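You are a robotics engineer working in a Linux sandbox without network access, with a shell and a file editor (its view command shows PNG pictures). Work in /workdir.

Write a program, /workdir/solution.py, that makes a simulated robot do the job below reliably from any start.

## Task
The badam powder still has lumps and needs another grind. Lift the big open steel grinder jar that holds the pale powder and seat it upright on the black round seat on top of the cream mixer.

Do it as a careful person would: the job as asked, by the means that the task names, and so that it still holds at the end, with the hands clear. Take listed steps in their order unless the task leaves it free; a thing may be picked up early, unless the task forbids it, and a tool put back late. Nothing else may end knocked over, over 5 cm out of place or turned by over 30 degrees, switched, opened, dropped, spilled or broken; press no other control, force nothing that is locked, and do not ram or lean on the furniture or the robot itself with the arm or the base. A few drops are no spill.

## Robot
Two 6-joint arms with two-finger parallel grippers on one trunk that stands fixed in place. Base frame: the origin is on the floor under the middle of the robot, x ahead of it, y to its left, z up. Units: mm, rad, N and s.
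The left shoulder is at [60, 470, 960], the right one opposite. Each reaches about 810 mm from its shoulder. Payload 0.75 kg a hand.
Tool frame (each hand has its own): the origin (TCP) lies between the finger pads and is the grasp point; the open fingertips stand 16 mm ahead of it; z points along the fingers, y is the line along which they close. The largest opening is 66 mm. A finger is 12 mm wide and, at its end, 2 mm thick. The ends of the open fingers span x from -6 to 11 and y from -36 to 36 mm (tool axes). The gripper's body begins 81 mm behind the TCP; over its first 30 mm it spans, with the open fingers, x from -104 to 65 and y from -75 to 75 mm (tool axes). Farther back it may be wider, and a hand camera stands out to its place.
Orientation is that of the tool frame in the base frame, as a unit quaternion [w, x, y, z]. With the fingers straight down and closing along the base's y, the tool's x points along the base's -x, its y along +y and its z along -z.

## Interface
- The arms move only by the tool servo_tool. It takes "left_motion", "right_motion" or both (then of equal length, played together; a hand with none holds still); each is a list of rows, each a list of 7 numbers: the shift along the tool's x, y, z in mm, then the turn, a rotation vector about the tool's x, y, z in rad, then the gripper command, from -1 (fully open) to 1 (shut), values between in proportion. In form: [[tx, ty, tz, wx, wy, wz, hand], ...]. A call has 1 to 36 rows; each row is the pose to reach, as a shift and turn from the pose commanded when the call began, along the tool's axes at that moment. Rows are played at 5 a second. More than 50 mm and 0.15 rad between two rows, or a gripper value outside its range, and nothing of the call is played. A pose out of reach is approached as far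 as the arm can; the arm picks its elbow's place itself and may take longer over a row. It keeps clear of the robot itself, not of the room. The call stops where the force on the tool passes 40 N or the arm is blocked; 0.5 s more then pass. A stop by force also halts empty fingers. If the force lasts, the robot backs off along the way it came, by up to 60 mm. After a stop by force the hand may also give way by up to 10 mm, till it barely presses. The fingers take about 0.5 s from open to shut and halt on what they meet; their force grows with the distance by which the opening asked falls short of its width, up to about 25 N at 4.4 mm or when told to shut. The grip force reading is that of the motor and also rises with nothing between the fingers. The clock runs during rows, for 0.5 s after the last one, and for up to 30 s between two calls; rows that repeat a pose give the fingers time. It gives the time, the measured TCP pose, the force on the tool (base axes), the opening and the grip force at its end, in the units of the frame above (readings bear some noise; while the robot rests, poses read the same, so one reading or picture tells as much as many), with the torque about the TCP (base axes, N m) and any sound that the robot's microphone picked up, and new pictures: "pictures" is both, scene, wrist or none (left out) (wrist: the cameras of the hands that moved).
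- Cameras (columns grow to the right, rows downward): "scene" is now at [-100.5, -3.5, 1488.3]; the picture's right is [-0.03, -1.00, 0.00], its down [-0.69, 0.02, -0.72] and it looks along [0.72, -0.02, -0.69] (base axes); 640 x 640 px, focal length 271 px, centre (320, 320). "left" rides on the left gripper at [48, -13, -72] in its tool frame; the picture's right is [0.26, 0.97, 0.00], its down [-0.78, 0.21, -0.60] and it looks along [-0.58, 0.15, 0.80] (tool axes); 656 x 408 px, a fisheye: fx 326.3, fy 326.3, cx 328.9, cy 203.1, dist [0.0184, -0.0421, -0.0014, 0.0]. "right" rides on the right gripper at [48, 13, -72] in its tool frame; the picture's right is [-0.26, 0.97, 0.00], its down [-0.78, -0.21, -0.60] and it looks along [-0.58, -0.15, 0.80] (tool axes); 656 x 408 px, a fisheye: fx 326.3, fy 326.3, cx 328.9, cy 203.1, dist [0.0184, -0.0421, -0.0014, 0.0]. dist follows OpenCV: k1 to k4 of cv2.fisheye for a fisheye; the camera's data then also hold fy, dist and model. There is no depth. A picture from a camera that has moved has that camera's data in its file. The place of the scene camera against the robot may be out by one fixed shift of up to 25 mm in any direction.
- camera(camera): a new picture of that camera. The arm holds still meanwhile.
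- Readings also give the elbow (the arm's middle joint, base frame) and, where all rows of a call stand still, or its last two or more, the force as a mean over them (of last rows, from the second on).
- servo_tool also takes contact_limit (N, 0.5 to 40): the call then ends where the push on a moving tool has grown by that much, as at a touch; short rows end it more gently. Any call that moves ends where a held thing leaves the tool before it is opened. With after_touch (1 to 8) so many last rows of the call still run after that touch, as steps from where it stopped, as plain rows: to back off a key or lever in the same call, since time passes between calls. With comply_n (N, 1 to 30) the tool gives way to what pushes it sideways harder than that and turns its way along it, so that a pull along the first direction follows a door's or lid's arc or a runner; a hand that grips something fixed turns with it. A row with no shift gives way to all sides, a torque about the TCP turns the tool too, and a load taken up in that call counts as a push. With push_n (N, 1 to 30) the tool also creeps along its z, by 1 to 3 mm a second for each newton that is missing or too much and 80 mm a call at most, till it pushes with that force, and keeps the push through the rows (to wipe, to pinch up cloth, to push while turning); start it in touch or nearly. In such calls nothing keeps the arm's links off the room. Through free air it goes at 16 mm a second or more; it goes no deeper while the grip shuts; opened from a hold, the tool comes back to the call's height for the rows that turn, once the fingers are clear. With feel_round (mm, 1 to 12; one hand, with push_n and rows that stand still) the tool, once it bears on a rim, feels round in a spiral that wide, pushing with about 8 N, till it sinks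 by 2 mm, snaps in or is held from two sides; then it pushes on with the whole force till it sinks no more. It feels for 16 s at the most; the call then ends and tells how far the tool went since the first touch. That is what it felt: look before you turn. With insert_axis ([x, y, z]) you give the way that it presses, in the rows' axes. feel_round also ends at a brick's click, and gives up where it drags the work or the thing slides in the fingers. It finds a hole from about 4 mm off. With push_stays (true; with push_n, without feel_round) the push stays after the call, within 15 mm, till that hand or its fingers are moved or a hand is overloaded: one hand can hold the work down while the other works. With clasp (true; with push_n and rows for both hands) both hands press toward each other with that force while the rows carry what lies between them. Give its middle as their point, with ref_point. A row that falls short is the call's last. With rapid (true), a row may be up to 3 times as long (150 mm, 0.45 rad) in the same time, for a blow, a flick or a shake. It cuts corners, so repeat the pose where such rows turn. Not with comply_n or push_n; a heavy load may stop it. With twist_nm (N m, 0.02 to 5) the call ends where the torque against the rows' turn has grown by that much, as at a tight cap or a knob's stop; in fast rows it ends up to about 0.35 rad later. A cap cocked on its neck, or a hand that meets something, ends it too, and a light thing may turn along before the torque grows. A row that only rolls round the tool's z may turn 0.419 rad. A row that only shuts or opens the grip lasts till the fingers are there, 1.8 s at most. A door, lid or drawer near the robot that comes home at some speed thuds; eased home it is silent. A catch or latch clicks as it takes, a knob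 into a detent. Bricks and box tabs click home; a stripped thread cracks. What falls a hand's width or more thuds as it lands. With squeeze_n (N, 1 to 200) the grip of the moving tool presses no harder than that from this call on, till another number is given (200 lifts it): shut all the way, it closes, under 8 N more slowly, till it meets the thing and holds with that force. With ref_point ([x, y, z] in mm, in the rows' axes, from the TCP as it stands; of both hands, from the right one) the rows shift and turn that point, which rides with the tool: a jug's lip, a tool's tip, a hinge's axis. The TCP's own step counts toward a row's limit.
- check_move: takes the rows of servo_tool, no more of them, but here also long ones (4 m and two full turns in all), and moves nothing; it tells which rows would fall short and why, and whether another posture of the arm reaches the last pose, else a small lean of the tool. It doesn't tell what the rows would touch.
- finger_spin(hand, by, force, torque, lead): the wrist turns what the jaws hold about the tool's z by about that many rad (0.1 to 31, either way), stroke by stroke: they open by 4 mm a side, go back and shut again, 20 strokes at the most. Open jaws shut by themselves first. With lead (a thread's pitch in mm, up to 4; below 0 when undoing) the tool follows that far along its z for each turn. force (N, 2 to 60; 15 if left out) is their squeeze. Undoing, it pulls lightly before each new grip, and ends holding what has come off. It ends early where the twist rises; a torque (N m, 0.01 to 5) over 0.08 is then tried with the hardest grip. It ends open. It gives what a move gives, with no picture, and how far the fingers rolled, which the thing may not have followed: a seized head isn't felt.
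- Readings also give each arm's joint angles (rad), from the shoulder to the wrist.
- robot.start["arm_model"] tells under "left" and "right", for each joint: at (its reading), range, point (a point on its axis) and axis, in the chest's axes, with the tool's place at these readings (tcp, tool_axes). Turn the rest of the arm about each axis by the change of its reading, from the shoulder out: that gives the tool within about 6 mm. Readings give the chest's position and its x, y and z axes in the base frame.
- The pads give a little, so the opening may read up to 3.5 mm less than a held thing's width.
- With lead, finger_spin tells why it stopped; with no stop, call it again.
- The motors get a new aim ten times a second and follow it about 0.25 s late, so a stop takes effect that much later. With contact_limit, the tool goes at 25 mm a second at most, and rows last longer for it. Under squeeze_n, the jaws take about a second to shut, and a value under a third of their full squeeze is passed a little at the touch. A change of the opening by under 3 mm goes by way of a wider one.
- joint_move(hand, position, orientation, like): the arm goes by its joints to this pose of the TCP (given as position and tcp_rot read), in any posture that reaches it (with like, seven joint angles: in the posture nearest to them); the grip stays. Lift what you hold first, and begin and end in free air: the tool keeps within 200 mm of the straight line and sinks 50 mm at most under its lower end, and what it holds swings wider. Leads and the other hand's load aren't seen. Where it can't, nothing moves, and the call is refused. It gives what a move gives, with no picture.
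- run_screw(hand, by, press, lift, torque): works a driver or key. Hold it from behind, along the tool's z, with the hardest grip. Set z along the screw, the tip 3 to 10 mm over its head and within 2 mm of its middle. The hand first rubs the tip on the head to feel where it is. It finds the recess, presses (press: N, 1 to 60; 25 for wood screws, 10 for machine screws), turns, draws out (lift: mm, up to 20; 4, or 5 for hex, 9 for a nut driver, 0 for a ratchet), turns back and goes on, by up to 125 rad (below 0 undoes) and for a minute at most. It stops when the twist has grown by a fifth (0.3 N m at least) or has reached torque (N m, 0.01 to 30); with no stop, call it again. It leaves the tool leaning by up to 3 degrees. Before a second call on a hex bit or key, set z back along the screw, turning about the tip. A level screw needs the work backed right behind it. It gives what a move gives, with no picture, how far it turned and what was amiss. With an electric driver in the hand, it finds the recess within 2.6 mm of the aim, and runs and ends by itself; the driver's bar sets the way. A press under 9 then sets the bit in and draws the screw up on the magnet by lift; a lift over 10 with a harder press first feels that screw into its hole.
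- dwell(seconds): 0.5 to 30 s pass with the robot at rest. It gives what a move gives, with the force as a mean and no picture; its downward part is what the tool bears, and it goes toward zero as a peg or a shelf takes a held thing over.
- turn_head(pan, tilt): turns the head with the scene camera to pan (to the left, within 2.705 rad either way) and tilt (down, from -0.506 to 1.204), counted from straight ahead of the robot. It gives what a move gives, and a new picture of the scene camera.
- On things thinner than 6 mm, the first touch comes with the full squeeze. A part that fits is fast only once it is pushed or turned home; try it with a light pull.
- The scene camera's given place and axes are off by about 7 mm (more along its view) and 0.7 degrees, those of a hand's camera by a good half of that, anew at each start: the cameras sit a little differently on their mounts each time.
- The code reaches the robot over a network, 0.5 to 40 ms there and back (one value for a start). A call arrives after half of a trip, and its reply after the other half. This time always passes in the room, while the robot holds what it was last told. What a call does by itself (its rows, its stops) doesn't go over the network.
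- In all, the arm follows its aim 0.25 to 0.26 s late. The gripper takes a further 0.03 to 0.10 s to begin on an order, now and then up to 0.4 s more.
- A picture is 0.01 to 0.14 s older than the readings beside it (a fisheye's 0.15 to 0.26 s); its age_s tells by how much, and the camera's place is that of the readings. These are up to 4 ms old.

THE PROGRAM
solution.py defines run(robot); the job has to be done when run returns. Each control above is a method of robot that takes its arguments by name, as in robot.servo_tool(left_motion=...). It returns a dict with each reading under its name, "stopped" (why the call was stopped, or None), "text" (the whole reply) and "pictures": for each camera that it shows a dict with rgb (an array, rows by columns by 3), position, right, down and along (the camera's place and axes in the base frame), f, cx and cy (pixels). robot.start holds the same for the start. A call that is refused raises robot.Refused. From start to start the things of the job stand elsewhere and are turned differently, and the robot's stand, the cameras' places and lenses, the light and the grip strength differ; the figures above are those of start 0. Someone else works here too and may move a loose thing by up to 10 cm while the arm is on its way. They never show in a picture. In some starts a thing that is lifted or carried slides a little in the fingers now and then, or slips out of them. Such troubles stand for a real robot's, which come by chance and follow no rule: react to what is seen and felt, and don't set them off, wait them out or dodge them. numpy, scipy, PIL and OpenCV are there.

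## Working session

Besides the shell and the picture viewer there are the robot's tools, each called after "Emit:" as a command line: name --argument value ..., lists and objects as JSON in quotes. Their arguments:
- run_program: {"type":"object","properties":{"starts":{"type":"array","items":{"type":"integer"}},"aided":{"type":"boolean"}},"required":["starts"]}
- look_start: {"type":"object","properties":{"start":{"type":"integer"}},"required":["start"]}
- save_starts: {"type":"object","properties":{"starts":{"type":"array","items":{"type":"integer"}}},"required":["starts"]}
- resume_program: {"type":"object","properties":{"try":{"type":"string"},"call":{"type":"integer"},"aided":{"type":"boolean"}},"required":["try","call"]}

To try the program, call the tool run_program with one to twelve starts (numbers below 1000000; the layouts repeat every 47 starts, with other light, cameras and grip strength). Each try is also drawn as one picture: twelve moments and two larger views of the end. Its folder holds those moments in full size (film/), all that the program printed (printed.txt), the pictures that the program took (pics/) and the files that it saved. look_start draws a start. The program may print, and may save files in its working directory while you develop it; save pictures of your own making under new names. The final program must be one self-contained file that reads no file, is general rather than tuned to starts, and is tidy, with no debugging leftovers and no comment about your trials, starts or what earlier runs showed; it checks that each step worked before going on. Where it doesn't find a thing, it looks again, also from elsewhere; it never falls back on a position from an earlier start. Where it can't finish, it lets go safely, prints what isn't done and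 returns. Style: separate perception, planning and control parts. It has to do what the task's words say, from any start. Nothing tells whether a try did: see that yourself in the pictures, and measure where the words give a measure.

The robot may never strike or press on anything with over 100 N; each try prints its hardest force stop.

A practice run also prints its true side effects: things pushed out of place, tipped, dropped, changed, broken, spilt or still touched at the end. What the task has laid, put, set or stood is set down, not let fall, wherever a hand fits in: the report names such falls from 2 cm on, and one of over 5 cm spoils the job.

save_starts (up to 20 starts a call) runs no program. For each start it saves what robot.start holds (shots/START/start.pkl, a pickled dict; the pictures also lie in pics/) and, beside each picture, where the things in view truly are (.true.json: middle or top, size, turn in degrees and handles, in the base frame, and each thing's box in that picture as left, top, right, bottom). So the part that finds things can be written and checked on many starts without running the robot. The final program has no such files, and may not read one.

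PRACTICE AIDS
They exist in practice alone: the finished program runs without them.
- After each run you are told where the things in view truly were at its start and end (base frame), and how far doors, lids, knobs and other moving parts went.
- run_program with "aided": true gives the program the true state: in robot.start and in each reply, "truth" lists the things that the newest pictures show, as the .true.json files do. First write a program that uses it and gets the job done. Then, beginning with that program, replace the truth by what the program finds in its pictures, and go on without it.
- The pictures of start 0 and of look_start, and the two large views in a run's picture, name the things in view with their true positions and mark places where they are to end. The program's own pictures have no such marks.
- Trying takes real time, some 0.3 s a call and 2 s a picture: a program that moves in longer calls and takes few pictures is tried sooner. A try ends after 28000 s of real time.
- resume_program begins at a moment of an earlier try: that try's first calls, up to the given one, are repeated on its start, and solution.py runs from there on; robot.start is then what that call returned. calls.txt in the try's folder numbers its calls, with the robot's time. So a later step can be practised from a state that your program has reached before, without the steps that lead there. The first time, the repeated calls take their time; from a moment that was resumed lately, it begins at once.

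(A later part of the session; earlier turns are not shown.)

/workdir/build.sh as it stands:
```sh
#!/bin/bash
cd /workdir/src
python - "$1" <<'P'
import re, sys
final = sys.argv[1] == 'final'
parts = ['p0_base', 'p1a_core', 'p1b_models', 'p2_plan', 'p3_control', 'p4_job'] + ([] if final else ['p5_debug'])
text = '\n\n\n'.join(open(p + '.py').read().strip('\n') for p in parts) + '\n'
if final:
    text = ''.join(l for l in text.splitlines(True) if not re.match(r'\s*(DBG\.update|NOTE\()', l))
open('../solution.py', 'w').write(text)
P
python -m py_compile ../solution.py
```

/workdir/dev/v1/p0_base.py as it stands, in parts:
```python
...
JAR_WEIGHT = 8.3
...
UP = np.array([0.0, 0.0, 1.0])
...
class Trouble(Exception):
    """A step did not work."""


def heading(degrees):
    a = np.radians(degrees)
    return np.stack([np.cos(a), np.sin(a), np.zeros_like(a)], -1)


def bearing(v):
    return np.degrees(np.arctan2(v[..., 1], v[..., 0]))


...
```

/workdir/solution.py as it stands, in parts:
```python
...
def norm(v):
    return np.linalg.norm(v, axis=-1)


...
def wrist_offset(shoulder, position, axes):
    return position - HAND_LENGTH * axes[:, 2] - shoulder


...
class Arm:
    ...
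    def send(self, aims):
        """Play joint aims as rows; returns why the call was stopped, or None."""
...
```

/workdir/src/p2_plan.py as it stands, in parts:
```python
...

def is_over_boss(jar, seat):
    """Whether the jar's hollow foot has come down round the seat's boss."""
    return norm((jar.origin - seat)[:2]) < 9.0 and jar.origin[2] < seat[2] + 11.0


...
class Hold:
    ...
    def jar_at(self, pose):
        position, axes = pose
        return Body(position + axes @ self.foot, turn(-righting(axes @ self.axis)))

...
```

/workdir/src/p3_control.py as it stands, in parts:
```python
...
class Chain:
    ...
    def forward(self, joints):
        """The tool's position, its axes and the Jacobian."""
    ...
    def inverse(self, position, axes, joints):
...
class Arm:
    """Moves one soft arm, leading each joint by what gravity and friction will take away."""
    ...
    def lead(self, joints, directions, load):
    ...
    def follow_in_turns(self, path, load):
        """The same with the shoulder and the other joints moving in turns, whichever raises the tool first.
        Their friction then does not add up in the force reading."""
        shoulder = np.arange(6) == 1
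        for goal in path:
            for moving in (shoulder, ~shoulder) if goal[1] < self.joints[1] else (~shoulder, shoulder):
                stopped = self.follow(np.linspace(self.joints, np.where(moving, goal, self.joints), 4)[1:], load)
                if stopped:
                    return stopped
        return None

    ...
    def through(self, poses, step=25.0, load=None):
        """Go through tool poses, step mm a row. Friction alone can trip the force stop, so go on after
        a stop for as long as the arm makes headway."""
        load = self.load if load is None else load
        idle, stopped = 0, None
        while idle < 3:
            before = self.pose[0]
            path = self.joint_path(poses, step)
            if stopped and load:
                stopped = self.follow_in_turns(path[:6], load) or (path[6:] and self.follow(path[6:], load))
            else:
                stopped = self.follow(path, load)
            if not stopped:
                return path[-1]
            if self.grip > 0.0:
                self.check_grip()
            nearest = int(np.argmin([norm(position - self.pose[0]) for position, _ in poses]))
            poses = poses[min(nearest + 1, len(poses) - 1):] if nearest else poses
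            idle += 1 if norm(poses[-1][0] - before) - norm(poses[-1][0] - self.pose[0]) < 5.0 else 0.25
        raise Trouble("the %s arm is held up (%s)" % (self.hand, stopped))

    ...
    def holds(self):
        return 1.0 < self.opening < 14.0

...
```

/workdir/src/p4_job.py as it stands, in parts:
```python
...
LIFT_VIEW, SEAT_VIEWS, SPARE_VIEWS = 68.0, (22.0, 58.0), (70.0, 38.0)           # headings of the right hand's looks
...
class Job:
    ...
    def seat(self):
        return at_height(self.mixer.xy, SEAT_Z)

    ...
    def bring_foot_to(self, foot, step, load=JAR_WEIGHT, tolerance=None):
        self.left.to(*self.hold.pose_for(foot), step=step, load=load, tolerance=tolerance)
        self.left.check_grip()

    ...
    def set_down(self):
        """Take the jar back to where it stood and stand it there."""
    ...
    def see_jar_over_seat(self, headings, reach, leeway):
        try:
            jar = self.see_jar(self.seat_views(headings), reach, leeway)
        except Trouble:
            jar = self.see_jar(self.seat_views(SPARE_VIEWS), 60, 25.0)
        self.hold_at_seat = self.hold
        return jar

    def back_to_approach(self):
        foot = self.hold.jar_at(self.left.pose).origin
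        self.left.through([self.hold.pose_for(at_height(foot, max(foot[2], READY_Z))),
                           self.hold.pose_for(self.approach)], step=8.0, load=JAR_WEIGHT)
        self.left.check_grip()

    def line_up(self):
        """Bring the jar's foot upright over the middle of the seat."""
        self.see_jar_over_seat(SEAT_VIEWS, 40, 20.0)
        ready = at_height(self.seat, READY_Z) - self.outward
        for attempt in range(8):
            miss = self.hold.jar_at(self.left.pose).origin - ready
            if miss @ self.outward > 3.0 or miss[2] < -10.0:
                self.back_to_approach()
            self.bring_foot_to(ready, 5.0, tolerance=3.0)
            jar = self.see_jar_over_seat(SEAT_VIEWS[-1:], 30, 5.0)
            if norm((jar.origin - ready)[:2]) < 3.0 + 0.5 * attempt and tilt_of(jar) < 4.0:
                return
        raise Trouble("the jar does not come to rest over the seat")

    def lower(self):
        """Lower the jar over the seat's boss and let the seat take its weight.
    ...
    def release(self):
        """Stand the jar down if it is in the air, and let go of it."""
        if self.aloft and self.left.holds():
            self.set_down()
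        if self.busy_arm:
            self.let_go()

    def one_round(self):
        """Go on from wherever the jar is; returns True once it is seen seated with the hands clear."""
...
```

```bash
cd /workdir; sed -e "s/'//g" -e 's/  */ /g' -e 's/(left hand): the force.*//' -e 's/{met[^}]*}//' runs/035_start68/full.txt | grep -v -E '^ [0-9]+ r |turns done|in turns' | sed -n '18,110p' | cut -c1-150
```

```text
 25 l t53 [460.9 34.6 886.1] F [ 5. -5. 1.] w 65.9 | T [425.4 -22.4 760. ] yaw 118 tilt 0 
25 t53 straddle left@[461. 34.6 885.9] w65.9 [462.1 34.2 884. ] {} | T [425.4 -22.4 760. ] yaw 118 tilt 0
 26 l t55 [459.9 34.5 886.7] F [-9. 11. -0.] w 4.2 | T [425.4 -21.4 760. ] yaw 118 tilt 0 
 27 l t61 [412.1 188.2 887.6] F [ 9. -7. 4.] w 4.2 | T [394.4 124.9 760. ] yaw 134 tilt 0 
27 t61 slid left@[412. 188.3 887.6] w4.2 [412.2 191.8 884. ] {} | T [394.4 124.9 760. ] yaw 134 tilt 0
29 t64 standing Body([401.6 126. 750.1] tilt [ 3.8 -2.2]) Body([392.9 126.6 760. ] tilt [0. 0.]) 16.6  | T [394.4 124.9 760. ] yaw 134 tilt 0
 30 l t67 [412.4 186.8 917.1] F [-2. 0. -9.] w 5.1 | T [393.1 123.6 763. ] yaw 133 tilt 2 
31 t67 jar Body([393.8 126.2 761.1] tilt [-2.7 1.2]) Body([393.5 126.1 788.8] tilt [-0. 0.4]) -7.9  | T [393.1 123.6 763. ] yaw 133 tilt 2
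31 t67 TROUBLE the jar slid in the fingers {} | T [393.1 123.6 763. ] yaw 133 tilt 2
 32 l t69 [415.3 194.2 926.9] F [ 1. -1. -8.] w 6.1 | T [400.4 135.9 769. ] yaw 134 tilt 7 
 33 l t71 [418.4 193.1 912.7] F [ 5. -3. 2.] w 5.1 | T [397.1 127.6 760. ] yaw 133 tilt 0 
 34 l t73 [417.8 193.7 912.8] F [ 7. -3. 2.] w 5.1 | T [397.1 127.6 760. ] yaw 133 tilt 0 
 35 l t76 [417.7 193.6 912.7] F [ 2. -2. 1.] w 65.9 | T [397.1 127.6 760. ] yaw 133 tilt 0 
 36 l t78 [398.6 218.2 974.3] F [-2. 0. -2.] w 65.9 | T [397.1 127.6 760. ] yaw 133 tilt 0 
 37 l t81 [ 286.3 349.7 1108.8] F [-4. 4. -7.] w 65.9 | T [397.1 127.6 760. ] yaw 133 tilt 0 
 40 l t88 [ 297.1 220.8 1067.3] F [ 5. -3. 5.] w 65.9 | T [397.1 127.6 760. ] yaw 133 tilt 0 
41 t88 rim left@[ 296.8 220.8 1067.6] w65.9 [394.9 131.8 909.6] rot[-0.9 -1.4 0. ] {mscore: 0.17, mmet: 0.79, score: 0.47, met: 0.99} | T [397.1 127.6
42 t88 located ([394.9 131.8] 130.0) ([576.9 224.9] 1.5) 249.0 {hbest: 0.44, hrival: -0.15, score: 0.47, met: 0.88} | T [397.1 127.6 760. ] yaw 133 ti
42 t88 plan left (64.7 -1 20.0) [387.9 134.9] 0.0 True {} | T [397.1 127.6 760. ] yaw 133 tilt 0
 43 l t91 [400.7 201.9 962.5] F [-2. 1. -3.] w 65.9 | T [397.1 127.6 760. ] yaw 133 tilt 0 
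44 t91 rim left@[400.3 201.5 962.3] w65.9 [393.9 134.2 907.7] rot[-1.2 0.1 0. ]  | T [397.1 127.6 760. ] yaw 133 tilt 0
 45 l t93 [401.7 202.6 947.3] F [ 6. -5. 2.] w 65.9 | T [397.1 127.6 760. ] yaw 133 tilt 0 
 46 l t96 [417.2 190.4 887.2] F [-4. 2. -3.] w 65.9 | T [397.1 127.6 760. ] yaw 133 tilt 0 
46 t96 straddle left@[417.9 190.6 887.2] w65.9 [420.8 191.2 887.1] {} | T [397.1 127.6 760. ] yaw 133 tilt 0
 47 l t98 [417.7 190.5 887.5] F [-1. -0. 0.] w 4.2 | T [394. 130.7 760. ] yaw 130 tilt 0 
 48 l t104 [415.3 193. 887.4] F [ 5. -3. 1.] w 4.2 | T [392.4 133. 760. ] yaw 131 tilt 0 
48 t104 slid left@[415.2 193. 887.3] w4.2 [414.3 193.1 887.1] {} | T [392.4 133. 760. ] yaw 131 tilt 0
50 t107 standing Body([400. 133. 746.2] tilt [ 4.1 -2.8]) Body([388.7 135.4 760. ] tilt [0. 0.]) 16.8  | T [392.4 133. 760. ] yaw 131 tilt 0
 51 l t110 [413.9 193.7 913.8] F [ 1. -0. -11.] w 4.8 | T [386.2 134.3 786. ] yaw 125 tilt 2 
52 t110 jar Body([383.8 134.3 787.9] tilt [1.2 1.1]) Body([387.6 137.5 785.1] tilt [-0.5 0.4]) 18.3  | T [386.2 134.3 786. ] yaw 125 tilt 2
 53 l t113 [ 418.1 191.8 1026.5] F [ 4. -2. 6.] w 0.0 | T [417. 173.5 760. ] yaw 122 tilt 0 stopped in row 10 (left hand): the held thing left the too
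53 t113 TROUBLE the jar left the fingers {} | T [417. 173.5 760. ] yaw 122 tilt 0
 54 l t116 [ 418. 191.8 1025.4] F [-0. 1. -2.] w 65.9 | T [417. 173.5 760. ] yaw 122 tilt 0 
 55 l t118 [ 396.6 216.8 1076.2] F [-7. 6. -9.] w 65.9 | T [417. 173.5 760. ] yaw 122 tilt 0 
 56 l t120 [ 287.9 352. 1105.9] F [ 5. -2. 4.] w 65.9 | T [417. 173.5 760. ] yaw 122 tilt 0 
 59 l t127 [ 304.8 255.4 1058.2] F [ 3. -3. -1.] w 65.9 | T [417. 173.5 760. ] yaw 122 tilt 0 
60 t127 rim left@[ 304.6 255.3 1058.5] w65.9 [413.9 175.8 909.4] rot[-0.8 -1.2 0. ] {mscore: 0.31, mmet: 0.72, score: 0.43, met: 0.94} | T [417. 173.5
61 t127 located ([413.9 175.8] 117.0) ([581.2 224.6] -0.1) 252.0 {hbest: 0.45, hrival: -0.06, score: 0.44, met: 0.79} | T [417. 173.5 760. ] yaw 122 t
61 t127 plan left (70.3 -1 20.0) [389.2 134.6] 0.0 True {} | T [417. 173.5 760. ] yaw 122 tilt 0
 62 l t130 [409.1 249. 955.6] F [-6. 3. -6.] w 65.9 | T [417. 173.5 760. ] yaw 122 tilt 0 
63 t130 rim left@[409. 248.9 955.3] w65.9 [416.4 179.8 906.9] rot[-0.4 -1.4 0. ]  | T [417. 173.5 760. ] yaw 122 tilt 0
 64 l t132 [415.4 251.4 939.7] F [ 6. -5. 2.] w 65.9 | T [417. 173.5 760. ] yaw 122 tilt 0 
 65 l t134 [416.3 252.5 940.1] F [-4. 4. -4.] w 65.9 | T [417. 173.5 760. ] yaw 122 tilt 0 
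 66 l t135 [420.3 249.8 946.5] F [-3. 0. -5.] w 65.9 | T [417. 173.5 760. ] yaw 122 tilt 0 
 67 l t138 [438.5 238.8 887. ] F [ 8. -5. 0.] w 65.9 | T [417. 173.5 760. ] yaw 122 tilt 0 
67 t138 straddle left@[438.6 238.6 887.2] w65.9 [437.7 239.1 886.7] {} | T [417. 173.5 760. ] yaw 122 tilt 0
 68 l t140 [437.5 237.4 887.2] F [ 4. -3. 0.] w 2.9 | T [417.6 177.3 760. ] yaw 121 tilt 0 
 69 l t146 [411.5 198.7 886.9] F [-4. 6. -6.] w 2.9 | T [391. 137.5 760. ] yaw 122 tilt 0 
69 t146 slid left@[411.3 199. 886.2] w2.9 [411.8 195.9 886.7] {} | T [391. 137.5 760. ] yaw 122 tilt 0
71 t150 standing Body([398.7 137.9 747. ] tilt [ 3.5 -2.7]) Body([389.8 139.6 760. ] tilt [0. 0.]) 17.9  | T [391. 137.5 760. ] yaw 122 tilt 0
 72 l t152 [411.1 198.3 913.7] F [ 2. -2. -8.] w 3.5 | T [387.4 135.6 789. ] yaw 118 tilt 4 
73 t152 jar Body([383.8 130.3 792.3] tilt [4. 0.2]) Body([389.6 140. 786.7] tilt [-0.2 0.5]) 18.7  | T [387.4 135.6 789. ] yaw 118 tilt 4
 74 l t157 [ 418.1 200.5 1093.9] F [-10. 6. -21.] w 2.9 | T [396.2 141.1 964. ] yaw 120 tilt 1 
75 t157 jar Body([400.3 150.4 965.4] tilt [0.7 0.6]) Body([389.7 142.8 967.1] tilt [-0.6 0.1]) 15.9  | T [396.2 141.1 964. ] yaw 120 tilt 1
 77 l t167 [ 542.7 277.3 1087.6] F [-17. 8. -16.] w 4.5 | T [565.9 225.5 954. ] yaw 168 tilt 6 stopped in row 27 
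 78 l t169 [ 544.3 277.1 1088.1] F [19. -8. -4.] w 4.5 | T [567.9 225.5 955. ] yaw 168 tilt 5 
 79 l t171 [ 547.1 276.2 1091.9] F [ 33. -15. 5.] w 4.5 | T [571.9 224.5 958. ] yaw 168 tilt 5 
 80 l t173 [ 547.8 275.4 1092.7] F [15. -7. -8.] w 4.5 | T [572.9 223.5 960. ] yaw 168 tilt 4 
 81 l t175 [ 547.7 275.6 1093.8] F [ 8. -3. -11.] w 4.5 | T [574. 223.9 961. ] yaw 169 tilt 4 
85 t182 jar Body([575. 234.6 962.8] tilt [-3.6 -1.2]) Body([574.7 230.8 968.2] tilt [0.1 0.3]) 14.1  | T [574. 222.9 964. ] yaw 169 tilt 4
 86 l t185 [ 547.6 275.5 1083.1] F [-7. 3. -8.] w 2.9 | T [578.2 221.3 952. ] yaw 172 tilt 0 stopped in row 3 
 87 l t186 [ 546.7 275.9 1075.9] F [-4. 2. -7.] w 2.9 | T [576.2 223.3 944. ] yaw 172 tilt 1 stopped in row 5 
 88 l t188 [ 547.1 277.4 1071. ] F [-4. 3. -7.] w 2.9 | T [575.2 223.9 939. ] yaw 171 tilt 2 stopped in row 3 
 89 l t189 [ 547.2 279. 1068.2] F [-5. 4. -6.] w 2.9 | T [575.2 225.9 936. ] yaw 171 tilt 2 stopped in row 3 
89 t189 TROUBLE the left arm is held up (stopped in row 3 
 91 l t193 [ 547.8 277.8 1059.9] F [-6. 2. -8.] w 2.9 | T [577.2 223.9 928. ] yaw 171 tilt 0 stopped in row 4 
 92 l t195 [ 547. 277.6 1065.1] F [-6. 2. -7.] w 2.9 | T [575.2 223.9 933. ] yaw 171 tilt 1 stopped in row 7 
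 93 l t197 [ 546.8 277.9 1069.1] F [ 23. -10. -6.] w 3.2 | T [575.1 224.4 937. ] yaw 170 tilt 2 
 94 l t199 [ 548.2 278.3 1062.5] F [ 9. -4. -10.] w 2.9 | T [577.2 223.9 931. ] yaw 171 tilt 0 
 95 l t200 [ 547.6 278.4 1059.8] F [-10. 4. -12.] w 2.9 | T [576.2 223.9 928. ] yaw 171 tilt 0 stopped in row 4 
95 t200 TROUBLE the left arm is held up (stopped in row 4 
 96 l t201 [ 547.2 276.9 1053.6] F [-5. 1. -6.] w 2.9 | T [576.2 222.9 922. ] yaw 171 tilt 1 stopped in row 4 
 97 l t203 [ 547.6 275.6 1052.3] F [ 4. -2. -0.] w 2.9 | T [576.1 222.4 920. ] yaw 170 tilt 1 stopped in row 5 
 98 l t205 [ 547.7 275.1 1054.2] F [ 34. -16. -0.] w 2.9 | T [576.1 221.4 922. ] yaw 170 tilt 2 
 99 l t207 [ 547.7 276. 1051.5] F [ 6. -4. -12.] w 2.9 | T [577.1 222.4 919. ] yaw 170 tilt 2 
 100 l t209 [ 548.6 274.7 1058.1] F [ 10. -6. -19.] w 3.2 | T [576.1 221.4 925. ] yaw 170 tilt 2 
 101 l t211 [ 548.6 276.9 1049.7] F [ 22. -11. -1.] w 2.9 | T [577.1 222.4 917. ] yaw 170 tilt 1 
 102 l t212 [ 547.6 275.7 1051.1] F [-14. 6. -15.] w 2.9 | T [576.1 221.4 918. ] yaw 170 tilt 1 stopped in row 5 
102 t212 TROUBLE the left arm is held up (stopped in row 5 
 103 l t213 [ 548.4 274.1 1048.2] F [-1. 2. -5.] w 2.9 | T [576.1 220.4 915. ] yaw 170 tilt 2 stopped in row 4 
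 104 l t216 [ 549.3 272.9 1053.9] F [ 31. -14. -0.] w 3.2 | T [577. 219.9 920. ] yaw 169 tilt 3 
 105 l t218 [ 549.4 273. 1051.3] F [11. -6. -6.] w 3.2 | T [577.1 220.4 917. ] yaw 170 tilt 3 
 106 l t219 [ 548.4 272.4 1051.1] F [ -9. 2. -10.] w 3.2 | T [576.1 219.4 917. ] yaw 170 tilt 3 stopped in row 5 
 107 l t221 [ 548.2 272.4 1047.1] F [ 9. -2. 3.] w 2.9 | T [576.1 219.4 913. ] yaw 170 tilt 3 stopped in row 7 
107 t221 TROUBLE the left arm is held up (stopped in row 7 
 108 l t222 [ 547.8 272.7 1046.9] F [-4. 3. -2.] w 2.9 | T [576. 218.9 913. ] yaw 169 tilt 3 stopped in row 4 
 109 l t224 [ 547.4 270.7 1051.4] F [ 7. -2. -17.] w 3.2 | T [575. 217.9 917. ] yaw 169 tilt 3 
 110 l t226 [ 546.9 271.7 1048.8] F [ 7. -4. -12.] w 3.2 | T [575. 217.9 914. ] yaw 169 tilt 3 
 111 l t228 [ 547.2 272.3 1047.6] F [-7. 4. -5.] w 3.2 | T [576. 218.9 913. ] yaw 169 tilt 3 stopped in row 4 
 112 l t230 [ 547.6 271.4 1056.4] F [ 20. -10. -6.] w 3.5 | T [576. 218.9 921. ] yaw 169 tilt 4 
 113 l t232 [ 547.3 271.3 1050.3] F [17. -8. -6.] w 3.2 | T [576. 217.9 916. ] yaw 169 tilt 3 
 114 l t233 [ 547.6 271. 1049.4] F [ 3. -1. 0.] w 3.2 | T [576. 217.9 914. ] yaw 169 tilt 4 stopped in row 3 
114 t233 TROUBLE the left arm is held up (stopped in row 3 
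```

```bash
cd /workdir && sed -n '76,88p' runs/035_start68/calls.txt && cat src/p0_base.py src/p1a_core.py src/p1b_models.py src/p2_plan.py src/p3_control.py > dev/lib.py && cat > dev/e1.py <<'E'
np.set_printoptions(precision=1,suppress=True,linewidth=200)
def run(robot):
    import pickle
    R=dict(robot.start); print(sorted(k for k in R if not k.startswith('left') and not k.startswith('right')))
    if 'arm_model' not in robot.start:
        print('no model'); return
    arm=Arm(robot,'left',R); arm.grip=1.0; arm.load=JAR_WEIGHT
    def show(tag,d):
        R.update(d); p,A,J=arm.chain.forward(arm.joints)
        W=np.r_[d['left_wrist_force'],np.array(d['left_wrist_torque'])*1000]
        t=[x for x in d.get('truth',[]) if x['name']=='big grinder jar']
        print(tag,'t%.1f'%d['time'],p,'q',(arm.joints*1000).round(),'F',W[:3].round(),'tau',(J.T@W/1000).round(2),t[0]['centre'] if t else '',(d.get('stopped') or '')[:70])
    show('start',R)
    p0,A0=arm.pose; out=heading(bearing(p0-arm.chain.shoulder))
    for name,d in (('up',15*UP),('in',15*UP-20*out),('out',15*UP),('down',-10*UP),('up',10*UP),('in',10*UP-60*out)):
        q=arm.chain.inverse(p0+d,A0,arm.joints); dirs=np.where(np.abs(q-arm.joints)>0.002,np.sign(q-arm.joints),0)
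        pos,A,_=arm.chain.forward(q+arm.lead(q,dirs,JAR_WEIGHT))
        x,y,z,w=Rotation.from_matrix(A).as_quat()
        try:
            r=robot.joint_move(hand='left',position=[float(v) for v in pos],orientation=[float(v) for v in (w,x,y,z)],like=R['left_joint angles'])
            show(name+' want %s'%(p0+d),r); print('   ',r['text'][:200])
        except robot.Refused as e: print('refused',e)
E
cat dev/lib.py dev/e1.py > solution.py
```

```text
76 161.5 s servo_tool
77 167.3 s servo_tool
78 169.2 s servo_tool
79 171.2 s servo_tool
80 173.1 s servo_tool
81 175.0 s servo_tool
82 178.9 s servo_tool
83 179.0 s camera
84 182.2 s servo_tool
85 182.2 s camera
86 184.9 s servo_tool
87 186.4 s servo_tool
88 187.5 s servo_tool
```

Emit:
resume_program --try "035_start68" --call 85 --aided true

```text
start 68: the program ran to its end; ended at 188 s after 6 calls; force stops 6, the hardest at 40 N; side effects: jar is still touched; picture: runs/036_start68/film.png
truly, at the start (base frame, mm): big grinder jar middle [598.0, -60.0, 833.0], turned 118.0 degrees; mixer jar seat top [580.0, 220.0, 910.0], turned 90.0 degrees; storage jar lid middle [410.0, -720.0, 879.0], turned 95.0 degrees; spice pot lid middle [405.0, -610.0, 844.0], turned 90.0 degrees; storage jar lid middle [415.0, -850.0, 879.0], turned 105.0 degrees; storage jar middle [410.0, -720.0, 821.0], turned 95.0 degrees; spice pot middle [405.0, -610.0, 804.0], turned 90.0 degrees; storage jar middle [415.0, -850.0, 821.0], turned 105.0 degrees; steel milk jug middle [416.0, -441.0, 828.0], turned -120.0 degrees; cardamom bowl middle [525.0, -615.0, 774.0], turned 90.0 degrees; mixer motor coupler middle [580.0, 220.0, 932.0], turned to -0.0 degrees (shut 0.0, open 360.0); pistachio bowl middle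 [560.0, -720.0, 777.0], turned 90.0 degrees; husk bowl middle [565.0, -825.0, 774.0], turned 90.0 degrees; almond bowl middle [635.0, -620.0, 783.0], turned 90.0 degrees; mixer grinder middle [582.0, 220.0, 847.0], turned 90.0 degrees
truly, at the end (base frame, mm): big grinder jar middle [542.0, 225.0, 1005.0], turned 171.0 degrees; mixer jar seat top [580.0, 220.0, 910.0], turned 90.0 degrees; mixer motor coupler middle [580.0, 220.0, 932.0], turned to -0.0 degrees (shut 0.0, open 360.0); mixer grinder middle [582.0, 220.0, 847.0], turned 90.0 degrees; flour sieve middle [415.0, -285.0, 784.0], turned 90.0 degrees; mixer grinder cord middle [501.0, 468.0, 784.0]; small grinder jar lid middle [780.0, 444.0, 884.0], turned 125.0 degrees; mixer grinder plug middle [550.0, 608.0, 930.0], turned 0.0 degrees; socket switch middle [650.0, 610.0, 930.0], turned to 9.0 degrees (shut -9.0, open 9.0); dial middle [830.0, 275.0, 808.0], turned to 0.0 degrees (shut 0.0, open 355.0); small grinder jar middle [778.0, 447.0, 815.0], turned 125.0 degrees; kitchen timer middle [830.0, 275.0, 777.0], turned 80.0 degrees
truly, parts that move: mixer motor coupler turns from 0 (shut) to 360 (open) degrees: -0 at the start, -0 to -0 on the way, -0 at the end; dial turns from 0 (shut) to 355 (open) degrees: 0 at the start, 0 to 0 on the way, 0 at the end; socket switch turns from -9 (shut) to 9 (open) degrees: 9 at the start, 9 to 9 on the way, 9 at the end
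549.0, 226.0, 1045.0] stopped (left hand): the force on the tool passed its limit at 40 N (t
    time: 183.2
left_position: [545.2, 276.1, 1102.7]
left_tcp_rot: [0.144, -0.274, 0.951, -0.024]
left_wrist_force: [6.0, -2.1, 2.4]
left_wrist_torque: [0.42, 0.47, 0.05]
left_grip_width: 2.9
left_grip_f
in want [ 529.2  283.1 1111.4] t184.2 [ 539.9  277.8 1078.2] q [ 440.  452.  890. -152. 1600.  970.] F [-26.  12. -22.] tau [-0.6  8.  10.9  0.2  6.5 -0.1] [541.0, 230.0, 1018.0] stopped (left hand): the force on the tool passed its limit at 40 N (t
    time: 184.2
left_position: [539.9, 277.9, 1078.0]
left_tcp_rot: [0.125, -0.27, 0.955, -0.006]
left_wrist_force: [-26.4, 11.8, -22.2]
left_wrist_torque: [0.3, -0.19, 0.0]
left_grip_width: 2.9
left_grip
out want [ 547.8  275.7 1111.4] t185.1 [ 546.9  275.6 1107.8] q [ 438.  463.  780. -152. 1632.  970.] F [-27.  12. -26.] tau [-0.6  9.  11.4  0.3  7.  -0.2] [551.0, 225.0, 1050.0] 
    time: 185.1
left_position: [546.5, 275.2, 1107.4]
left_tcp_rot: [0.15, -0.274, 0.95, -0.028]
left_wrist_force: [-27.1, 12.4, -25.7]
left_wrist_torque: [0.21, -0.15, -0.13]
left_grip_width: 2.9
left_gr
down want [ 547.8  275.7 1086.4] t185.7 [ 546.9  276.  1103.9] q [ 438.  475.  771. -154. 1646.  965.] F [ 3. -2. -1.] tau [ 0.3  1.5  0.5 -0.1 -0.1 -0.1] [550.0, 226.0, 1045.0] stopped (left hand): the force on the tool passed its limit at 40 N (t
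    time: 185.7
left_position: [546.7, 276.0, 1103.3]
left_tcp_rot: [0.144, -0.272, 0.951, -0.023]
left_wrist_force: [3.2, -2.0, -0.6]
left_wrist_torque: [0.52, 0.44, 0.06]
left_grip_width: 2.9
left_grip_
up want [ 547.8  275.7 1106.4] t186.8 [ 549.1  273.7 1096.6] q [ 438.  478.  791. -148. 1623.  967.] F [-5.  2. -6.] tau [ 0.   2.7  2.6 -0.2  1.2 -0.1] [552.0, 224.0, 1039.0] stopped (left hand): the force on the tool passed its limit at 40 N (t
    time: 186.8
left_position: [548.6, 273.5, 1097.2]
left_tcp_rot: [0.142, -0.271, 0.952, -0.025]
left_wrist_force: [-4.6, 1.8, -6.5]
left_wrist_torque: [0.34, -0.19, 0.01]
left_grip_width: 2.9
left_grip
in want [ 492.1  297.9 1106.4] t187.8 [ 537.   272.5 1063.9] q [ 447.  454.  932. -140. 1576.  969.] F [-23.   8. -16.] tau [ 0.7  5.3  8.2  0.9  5.  -0.1] [542.0, 225.0, 1005.0] stopped (left hand): the force on the tool passed its limit at 40 N (t
    time: 187.8
left_position: [536.7, 272.3, 1064.4]
left_tcp_rot: [0.113, -0.263, 0.958, -0.005]
left_wrist_force: [-22.7, 8.2, -15.5]
left_wrist_torque: [-0.21, -0.14, -0.16]
left_grip_width: 2.9
left_
```

```bash
cd /workdir && cat > dev/e2.py <<'E'
np.set_printoptions(precision=1,suppress=True,linewidth=200)
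def run(robot):
    R=dict(robot.start)
    arm=Arm(robot,'left',R); arm.grip=1.0; arm.load=JAR_WEIGHT
    arm.aim=arm.joints+arm.lead(arm.joints,0.0,JAR_WEIGHT)
    q0=arm.joints; f=open('e.txt','w')
    p,A,J=arm.chain.forward(q0); print('J',J[:3].round(),'lead',arm.lead(q0,0.,JAR_WEIGHT)*1000,arm.lead(q0,1.,JAR_WEIGHT)*1000,'span',norm(wrist_offset(arm.chain.shoulder,p,A)),'elbow',R['left_elbow'],file=f)
    def show(tag,st):
        p,A,J=arm.chain.forward(arm.joints); F=np.array(R['left_wrist_force']); o=heading(bearing(p-arm.chain.shoulder))
        print(tag,'aim',((arm.aim-q0)*1000)[1:3].round(),'dq',((arm.joints-q0)*1000)[1:3].round(),'z %.0f'%p[2],'Fr %.0f Fz %.0f |F| %.0f'%(F@o,F[2],norm(F)),'tau',(J[:3,1:3].T@F/1000).round(1),'STOP' if st else '',file=f,flush=True)
    show('start',None)
    base=arm.aim.copy()
    def go(s,e):
        a=base+np.array([0,s,e,0,0,0])/1000
        show('s%d e%d'%(s,e),arm.send(list(np.linspace(arm.aim,a,4)[1:])+[a]))
    for e in (3,6,9,12,6,0,-3,-6,-9,-12,-15,-6,0): go(0,e)
    for s in (-8,-16,-24,-32,-40,-16,0,8,16,24,32,40,16,0): go(s,0)
E
cat dev/lib.py dev/e2.py > solution.py
```

```text
(no output)
```

Emit:
resume_program --try "035_start68" --call 85 --aided true

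```text
start 68: the program ran to its end; ended at 218 s after 27 calls; force stops 3, the hardest at 40 N; side effects: jar is still touched; picture: runs/037_start68/film.png
truly, at the start (base frame, mm): big grinder jar middle [598.0, -60.0, 833.0], turned 118.0 degrees; mixer jar seat top [580.0, 220.0, 910.0], turned 90.0 degrees; storage jar lid middle [410.0, -720.0, 879.0], turned 95.0 degrees; spice pot lid middle [405.0, -610.0, 844.0], turned 90.0 degrees; storage jar lid middle [415.0, -850.0, 879.0], turned 105.0 degrees; storage jar middle [410.0, -720.0, 821.0], turned 95.0 degrees; spice pot middle [405.0, -610.0, 804.0], turned 90.0 degrees; storage jar middle [415.0, -850.0, 821.0], turned 105.0 degrees; steel milk jug middle [416.0, -441.0, 828.0], turned -120.0 degrees; cardamom bowl middle [525.0, -615.0, 774.0], turned 90.0 degrees; mixer motor coupler middle [580.0, 220.0, 932.0], turned to -0.0 degrees (shut 0.0, open 360.0); pistachio bowl middle [560.0, -720.0, 777.0], turned 90.0 degrees; husk bowl middle [565.0, -825.0, 774.0], turned 90.0 degrees; almond bowl middle [635.0, -620.0, 783.0], turned 90.0 degrees; mixer grinder middle [582.0, 220.0, 847.0], turned 90.0 degrees
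truly, at the end (base frame, mm): big grinder jar middle [553.0, 228.0, 1012.0], turned 174.0 degrees; big grinder jar lid pin middle [490.0, 232.0, 1082.0], slid to -0.0 (shut 0.0, open 3.0); mixer grinder middle [582.0, 220.0, 847.0], turned 90.0 degrees; flour sieve middle [415.0, -285.0, 784.0], turned 90.0 degrees; small grinder jar lid middle [780.0, 444.0, 884.0], turned 125.0 degrees; mixer grinder cord middle [501.0, 468.0, 784.0]; mixer grinder plug middle [550.0, 608.0, 930.0], turned 0.0 degrees; socket switch middle [650.0, 610.0, 930.0], turned to 9.0 degrees (shut -9.0, open 9.0); dial middle [830.0, 275.0, 808.0], turned to 0.0 degrees (shut 0.0, open 355.0); small grinder jar middle [778.0, 447.0, 815.0], turned 125.0 degrees; kitchen timer middle [830.0, 275.0, 777.0], turned 80.0 degrees
truly, parts that move: mixer motor coupler turns from 0 (shut) to 360 (open) degrees: -0 at the start, -0 to -0 on the way, -0 at the end; big grinder jar lid pin slides from 0 (shut) to 3 (open) mm: -0 at the start, -0 to -0 on the way, -0 at the end; socket switch turns from -9 (shut) to 9 (open) degrees: 9 at the start, 9 to 9 on the way, 9 at the end; dial turns from 0 (shut) to 355 (open) degrees: 0 at the start, 0 to 0 on the way, 0 at the end
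```

```bash
cd /workdir && ./build.sh final; cat $(ls -d runs/* | tail -1)/e.txt
```

```text
J [[-194.  124.  -99.  -76. -174.   -0.]
 [-488.  -58.   46. -182.   82.    0.]
 [   0. -524. -342.  -30.  -54.   -0.]] lead [  0.  -47.4 -15.5   0.   -3.1   0. ] [  2.  -20.3 -11.5   3.   -0.1   3. ] span 572.9482265580717 elbow [224.1, 393.0, 1206.2]
start aim [-47. -15.] dq [0. 0.] z 1096 Fr 11 Fz -10 |F| 15 tau [7.  2.4] 
s0 e3 aim [-47. -12.] dq [0. 0.] z 1096 Fr -2 Fz -18 |F| 18 tau [9.4 6.4] 
s0 e6 aim [-47.  -9.] dq [-2.  0.] z 1097 Fr 12 Fz -7 |F| 14 tau [5.5 1.2] 
s0 e9 aim [-47.  -6.] dq [-2.  3.] z 1096 Fr 28 Fz 1 |F| 28 tau [ 3.3 -3.5] 
s0 e12 aim [-47.  -3.] dq [-2.  3.] z 1096 Fr 8 Fz -11 |F| 14 tau [6.7 2.7] 
s0 e6 aim [-47.  -9.] dq [-2. -6.] z 1099 Fr -18 Fz -27 |F| 33 tau [11.8 11.2] 
s0 e0 aim [-47. -15.] dq [-4. -4.] z 1100 Fr 14 Fz -8 |F| 16 tau [6.2 1.4] 
s0 e-3 aim [-47. -18.] dq [ -2. -11.] z 1101 Fr -16 Fz -27 |F| 32 tau [11.8 11. ] 
s0 e-6 aim [-47. -21.] dq [ -2. -16.] z 1102 Fr -14 Fz -24 |F| 28 tau [10.7  9.8] 
s0 e-9 aim [-47. -24.] dq [ -2. -19.] z 1103 Fr -19 Fz -29 |F| 34 tau [12.2 11.7] 
s0 e-12 aim [-47. -27.] dq [ -4. -18.] z 1105 Fr 20 Fz -3 |F| 20 tau [ 4.5 -1. ] 
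s0 e-15 aim [-47. -30.] dq [ -4. -19.] z 1105 Fr -5 Fz -19 |F| 19 tau [9.1 6.9] 
s0 e-6 aim [-47. -21.] dq [ -5. -16.] z 1104 Fr 30 Fz 5 |F| 30 tau [ 1.5 -4.8] 
s0 e0 aim [-47. -15.] dq [ -5. -16.] z 1104 Fr 7 Fz -8 |F| 11 tau [5.1 1.9] 
s-8 e0 aim [-55. -15.] dq [ -7. -16.] z 1105 Fr 22 Fz -2 |F| 22 tau [ 4.  -1.6] 
s-16 e0 aim [-63. -15.] dq [ -7. -16.] z 1105 Fr 9 Fz -11 |F| 14 tau [7.1 2.8] 
s-24 e0 aim [-18. -26.] dq [  2. -11.] z 1098 Fr -18 Fz -17 |F| 25 tau [6.5 7.7] STOP
s-32 e0 aim [-79. -15.] dq [-9. -4.] z 1102 Fr 37 Fz 8 |F| 38 tau [ 1.  -6.8] 
s-40 e0 aim [-87. -15.] dq [-11.  -2.] z 1103 Fr 33 Fz 4 |F| 33 tau [ 2.6 -4.9] 
s-16 e0 aim [-18. -17.] dq [ 2. -2.] z 1096 Fr -15 Fz -16 |F| 22 tau [6.  6.9] STOP
s0 e0 aim [-47. -15.] dq [2. 7.] z 1093 Fr 15 Fz -4 |F| 16 tau [ 4.  -0.4] 
s8 e0 aim [-39. -15.] dq [0. 7.] z 1094 Fr 21 Fz 2 |F| 21 tau [ 1.9 -3. ] 
s16 e0 aim [-31. -15.] dq [ 0. 14.] z 1092 Fr -12 Fz -18 |F| 22 tau [7.8 7.6] 
s24 e0 aim [-23. -15.] dq [ 0. 14.] z 1092 Fr -4 Fz -10 |F| 11 tau [4.9 4. ] 
s32 e0 aim [-15. -15.] dq [ 0. 19.] z 1090 Fr 3 Fz -4 |F| 6 tau [2.7 1.2] 
s40 e0 aim [-4. -0.] dq [17. 15.] z 1082 Fr 0 Fz -2 |F| 3 tau [1.3 0.8] STOP
s16 e0 aim [-31. -15.] dq [16. 43.] z 1075 Fr 10 Fz -10 |F| 14 tau [6.2 2. ] 
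s0 e0 aim [-47. -15.] dq [12. 43.] z 1077 Fr 28 Fz -3 |F| 28 tau [ 4.9 -2.4] 
```

```bash
cd /workdir && python - <<'E'
def sub(f,a,b):
    s=open(f).read(); assert s.count(a)==1,(f,a,s.count(a)); open(f,'w').write(s.replace(a,b))
sub('/workdir/src/p0_base.py','''    """A step did not work."""
''','''    """A step did not work."""


class HeldUp(Trouble):
    """An arm is stopped again and again."""
''')
f='/workdir/src/p3_control.py'
sub(f,'''        raise Trouble("the %s arm is held up (%s)" % (self.hand, stopped))''','''        raise HeldUp("the %s arm is held up" % self.hand)''')
sub(f,'''        """The same with the shoulder and the other joints moving in turns, whichever raises the tool first.
        Their friction then does not add up in the force reading."""''','''        """The same more gently: the shoulder and the other joints move in turns, whichever raises the tool first."""''')
f='/workdir/src/p2_plan.py'
sub(f,'''def is_over_boss(jar, seat):
    """Whether the jar's hollow foot has come down round the seat's boss."""
    return norm((jar.origin - seat)[:2]) < 9.0 and jar.origin[2] < seat[2] + 11.0
''','''def is_in_line(jar, seat):
    """Whether the seat's boss can guide the jar's hollow foot the rest of the way."""
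    return norm((jar.origin - seat)[:2]) < 9.0


def is_over_boss(jar, seat):
    """Whether the jar's hollow foot has come down round the seat's boss."""
    return is_in_line(jar, seat) and jar.origin[2] < seat[2] + 11.0
''')
f='/workdir/src/p4_job.py'
sub(f,'''            if miss @ self.outward > 3.0 or miss[2] < -10.0:
                self.back_to_approach()
            self.bring_foot_to(ready, 5.0, tolerance=3.0)
''','''            try:
                if miss @ self.outward > 3.0 or miss[2] < -10.0:
                    self.back_to_approach()
                self.bring_foot_to(ready, 5.0, tolerance=3.0)
            except HeldUp:
                if is_in_line(self.see_jar_over_seat(SEAT_VIEWS[-1:], 30, 5.0), self.seat):
                    return
                raise
''')
sub(f,'''        if self.aloft and self.left.holds():
            self.set_down()
''','''        if self.aloft and self.left.holds():
            if is_over_boss(self.hold.jar_at(self.left.pose), self.seat):
                self.bring_foot_to(self.seat - 3.0 * UP, 4.0, load=0.0)
            else:
                self.set_down()
''')
E
./build.sh
```

```text
(no output)
```

Emit:
run_program --starts '[68,21]' --aided true

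```text
start 68: the program ran to its end; ended at 122 s after 54 calls; force stops 0; side effects: none; picture: runs/038_start68/film.png
truly, at the start (base frame, mm): big grinder jar middle [598.0, -60.0, 833.0], turned 118.0 degrees; mixer jar seat top [580.0, 220.0, 910.0], turned 90.0 degrees; storage jar lid middle [410.0, -720.0, 879.0], turned 95.0 degrees; spice pot lid middle [405.0, -610.0, 844.0], turned 90.0 degrees; storage jar lid middle [415.0, -850.0, 879.0], turned 105.0 degrees; storage jar middle [410.0, -720.0, 821.0], turned 95.0 degrees; spice pot middle [405.0, -610.0, 804.0], turned 90.0 degrees; storage jar middle [415.0, -850.0, 821.0], turned 105.0 degrees; steel milk jug middle [416.0, -441.0, 828.0], turned -120.0 degrees; cardamom bowl middle [525.0, -615.0, 774.0], turned 90.0 degrees; mixer motor coupler middle [580.0, 220.0, 932.0], turned to -0.0 degrees (shut 0.0, open 360.0); pistachio bowl middle [560.0, -720.0, 777.0], turned 90.0 degrees; husk bowl middle [565.0, -825.0, 774.0], turned 90.0 degrees; almond bowl middle [635.0, -620.0, 783.0], turned 90.0 degrees; mixer grinder middle [582.0, 220.0, 847.0], turned 90.0 degrees
truly, at the end (base frame, mm): big grinder jar middle [554.0, 217.0, 983.0], turned -174.0 degrees; mixer jar seat top [580.0, 220.0, 910.0], turned 90.0 degrees; big grinder jar lid pin middle [491.0, 212.0, 1053.0], slid to -0.0 (shut 0.0, open 3.0); steel milk jug middle [416.0, -441.0, 828.0], turned -120.0 degrees; flour sieve middle [415.0, -285.0, 784.0], turned 90.0 degrees; mixer motor coupler middle [580.0, 220.0, 932.0], turned to 0.0 degrees (shut 0.0, open 360.0); spice pot lid middle [405.0, -610.0, 844.0], turned 90.0 degrees; mixer grinder plug middle [550.0, 608.0, 930.0],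 turned 0.0 degrees; mixer grinder cord middle [501.0, 468.0, 784.0]; mixer grinder middle [582.0, 220.0, 847.0], turned 90.0 degrees; spice pot middle [405.0, -610.0, 804.0], turned 90.0 degrees; storage jar lid middle [410.0, -720.0, 879.0], turned 95.0 degrees
truly, parts that move: mixer motor coupler turns from 0 (shut) to 360 (open) degrees: -0 at the start, -0 to -0 on the way, 0 at the end; mixer seat pin slides from 0 (shut) to 3 (open) mm: -0 at the start, -0 to -0 on the way, -0 at the end; mixer speed dial turns from 0 (shut) to 120 (open) degrees: 0 at the start, 0 to 0 on the way, 0 at the end; big grinder jar lid pin slides from 0 (shut) to 3 (open) mm: -0 at the start, -0 to -0 on the way, -0 at the end; dial turns from 0 (shut) to 355 (open) degrees: 0 at the start, 0 to 0 on the way, 0 at the end; socket switch turns from -9 (shut) to 9 (open) degrees: 9 at the start, 9 to 9 on the way, 9 at the end
The jar is seated on the mixer.

start 21: the program ran to its end; ended at 119 s after 53 calls; force stops 0; side effects: none; picture: runs/038_start21/film.png
truly, at the start (base frame, mm): big grinder jar middle [598.0, -60.0, 833.0], turned 118.0 degrees; mixer jar seat top [580.0, 220.0, 910.0], turned 90.0 degrees; storage jar lid middle [410.0, -720.0, 879.0], turned 95.0 degrees; spice pot lid middle [405.0, -610.0, 844.0], turned 90.0 degrees; storage jar lid middle [415.0, -850.0, 879.0], turned 105.0 degrees; storage jar middle [410.0, -720.0, 821.0], turned 95.0 degrees; mixer seat pin middle [512.0, 220.0, 910.0], slid to -0.0 (shut 0.0, open 3.0); spice pot middle [405.0, -610.0, 804.0], turned 90.0 degrees; mixer motor coupler middle [580.0, 220.0, 932.0], turned to -0.0 degrees (shut 0.0, open 360.0); storage jar middle [415.0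, -850.0, 821.0], turned 105.0 degrees; steel milk jug middle [416.0, -441.0, 828.0], turned -120.0 degrees; cardamom bowl middle [525.0, -615.0, 774.0], turned 90.0 degrees; pistachio bowl middle [560.0, -720.0, 777.0], turned 90.0 degrees; mixer grinder middle [582.0, 220.0, 847.0], turned 90.0 degrees; husk bowl middle [565.0, -825.0, 774.0], turned 90.0 degrees; almond bowl middle [635.0, -620.0, 783.0], turned 90.0 degrees
truly, at the end (base frame, mm): big grinder jar middle [554.0, 222.0, 983.0], turned 176.0 degrees; mixer jar seat top [580.0, 220.0, 910.0], turned 90.0 degrees; big grinder jar lid pin middle [490.0, 228.0, 1053.0], slid to -0.0 (shut 0.0, open 3.0); mixer seat pin middle [512.0, 220.0, 907.0], slid to 3.0 (shut 0.0, open 3.0); steel milk jug middle [416.0, -441.0, 828.0], turned -120.0 degrees; flour sieve middle [415.0, -285.0, 784.0], turned 90.0 degrees; mixer motor coupler middle [580.0, 220.0, 932.0], turned to 0.0 degrees (shut 0.0, open 360.0); spice pot lid middle [405.0, -610.0, 844.0], turned 90.0 degrees; mixer grinder plug middle [550.0, 608.0, 930.0], turned 0.0 degrees; mixer grinder cord middle [501.0, 469.0, 784.0]; mixer grinder middle [582.0, 220.0, 847.0], turned 90.0 degrees; spice pot middle [405.0, -610.0, 804.0], turned 90.0 degrees; storage jar lid middle [410.0, -720.0, 879.0], turned 95.0 degrees
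truly, parts that move: mixer seat pin slides from 0 (shut) to 3 (open) mm: -0 at the start, -0 to 3 on the way, 3 at the end; mixer motor coupler turns from 0 (shut) to 360 (open) degrees: -0 at the start, -0 to -0 on the way, 0 at the end; mixer speed dial turns from 0 (shut) to 120 (open) degrees: 0 at the start, 0 to 0 on the way, 0 at the end; big grinder jar lid pin slides from 0 (shut) to 3 (open) mm: -0 at the start, -0 to -0 on the way, -0 at the end; dial turns from 0 (shut) to 355 (open) degrees: 0 at the start, 0 to 0 on the way, 0 at the end; socket switch turns from -9 (shut) to 9 (open) degrees: 9 at the start, 9 to 9 on the way, 9 at the end
The jar is seated on the mixer.
```

```bash
cd /workdir && ./build.sh final; for d in $(ls -d runs/* | tail -2); do echo == $d; sed -e "s/'//g" -e 's/  */ /g' -e 's/(left hand): the force.*//' -e 's/{m[^}]*}//' $d/full.txt | grep -v -E '^ [0-9]+ r |turns done|in turns' | grep -E 'T(old)? \[5[5-9]|TROUBLE' | grep -E 'stopped|jar|TROUBLE|final|end' | cut -c1-150 | head -50; done
```

```text
== runs/038_start21
39 t89 jar Body([583.5 232.7 958.9] tilt [-3. 2.8]) Body([572.9 228.3 965.6] tilt [-0.4 -0.5]) 14.7  | T [577.4 225.2 958. ] yaw 176 tilt 4
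42 t94 jar Body([581.4 224.7 947.2] tilt [-0.1 -0.6]) Body([581.7 223.9 947.8] tilt [-0.1 -0.1]) 14.5  | T [579.4 220.2 947. ] yaw 176 tilt 0
44 t98 jar Body([582.8 223. 910.6] tilt [-0.3 0.6]) Body([583.3 225. 910.5] tilt [0.1 0.2]) 14.6  | T [579.4 220.2 910. ] yaw 176 tilt 0
46 t101 jar Body([582.4 222.6 910.7] tilt [0.1 0.2]) Body([582.5 223. 910.4] tilt [0.1 0.3]) 15.0  | T [580.4 220.2 911. ] yaw 176 tilt 0
52 t114 final Body([582.6 223.2 910. ] tilt [ 0. -0.1]) ([582.6 223.4] 0.3)  | T [580.4 220.2 910. ] yaw 176 tilt 0
53 t118 end {} | T [580.4 220.2 910. ] yaw 176 tilt 0
== runs/038_start68
39 t90 jar Body([563.9 231.2 964.2] tilt [-0.3 0.6]) Body([564.2 228.8 968.8] tilt [-0.3 -0.2]) 11.7  | T [564.4 226.3 964. ] yaw -175 tilt 1
43 t96 jar Body([576. 226.5 946.7] tilt [-0.8 -0.6]) Body([577.2 223.8 948. ] tilt [-0. 0.]) 11.4  | T [578.4 220.3 947. ] yaw -175 tilt 1
45 t101 jar Body([579.5 222.9 911. ] tilt [-0.6 0.9]) Body([580.7 223.5 913.7] tilt [0.4 0.9]) 9.6  | T [580.4 218.8 911. ] yaw -174 tilt 1
47 t103 jar Body([578.7 222.6 910.7] tilt [-0.1 0.5]) Body([579.5 222.8 910.2] tilt [0.3 0.5]) 10.5  | T [581.4 219.8 911. ] yaw -174 tilt 0
53 t117 final Body([578.5 223.7 910.1] tilt [-0.3 -0.2]) ([577.8 224.1] 1.4)  | T [580.4 219.8 910. ] yaw -174 tilt 0
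54 t122 end {} | T [580.4 219.8 910. ] yaw -174 tilt 0
```

```bash
cd /workdir && ./build.sh final && grep -c -E 'DBG|NOTE|FORCE|truth' solution.py; awk 'length>120{print FNR": "length}' solution.py; cp solution.py dev/final_v2.py; wc -l solution.py
```

```text
0
1217 solution.py
```

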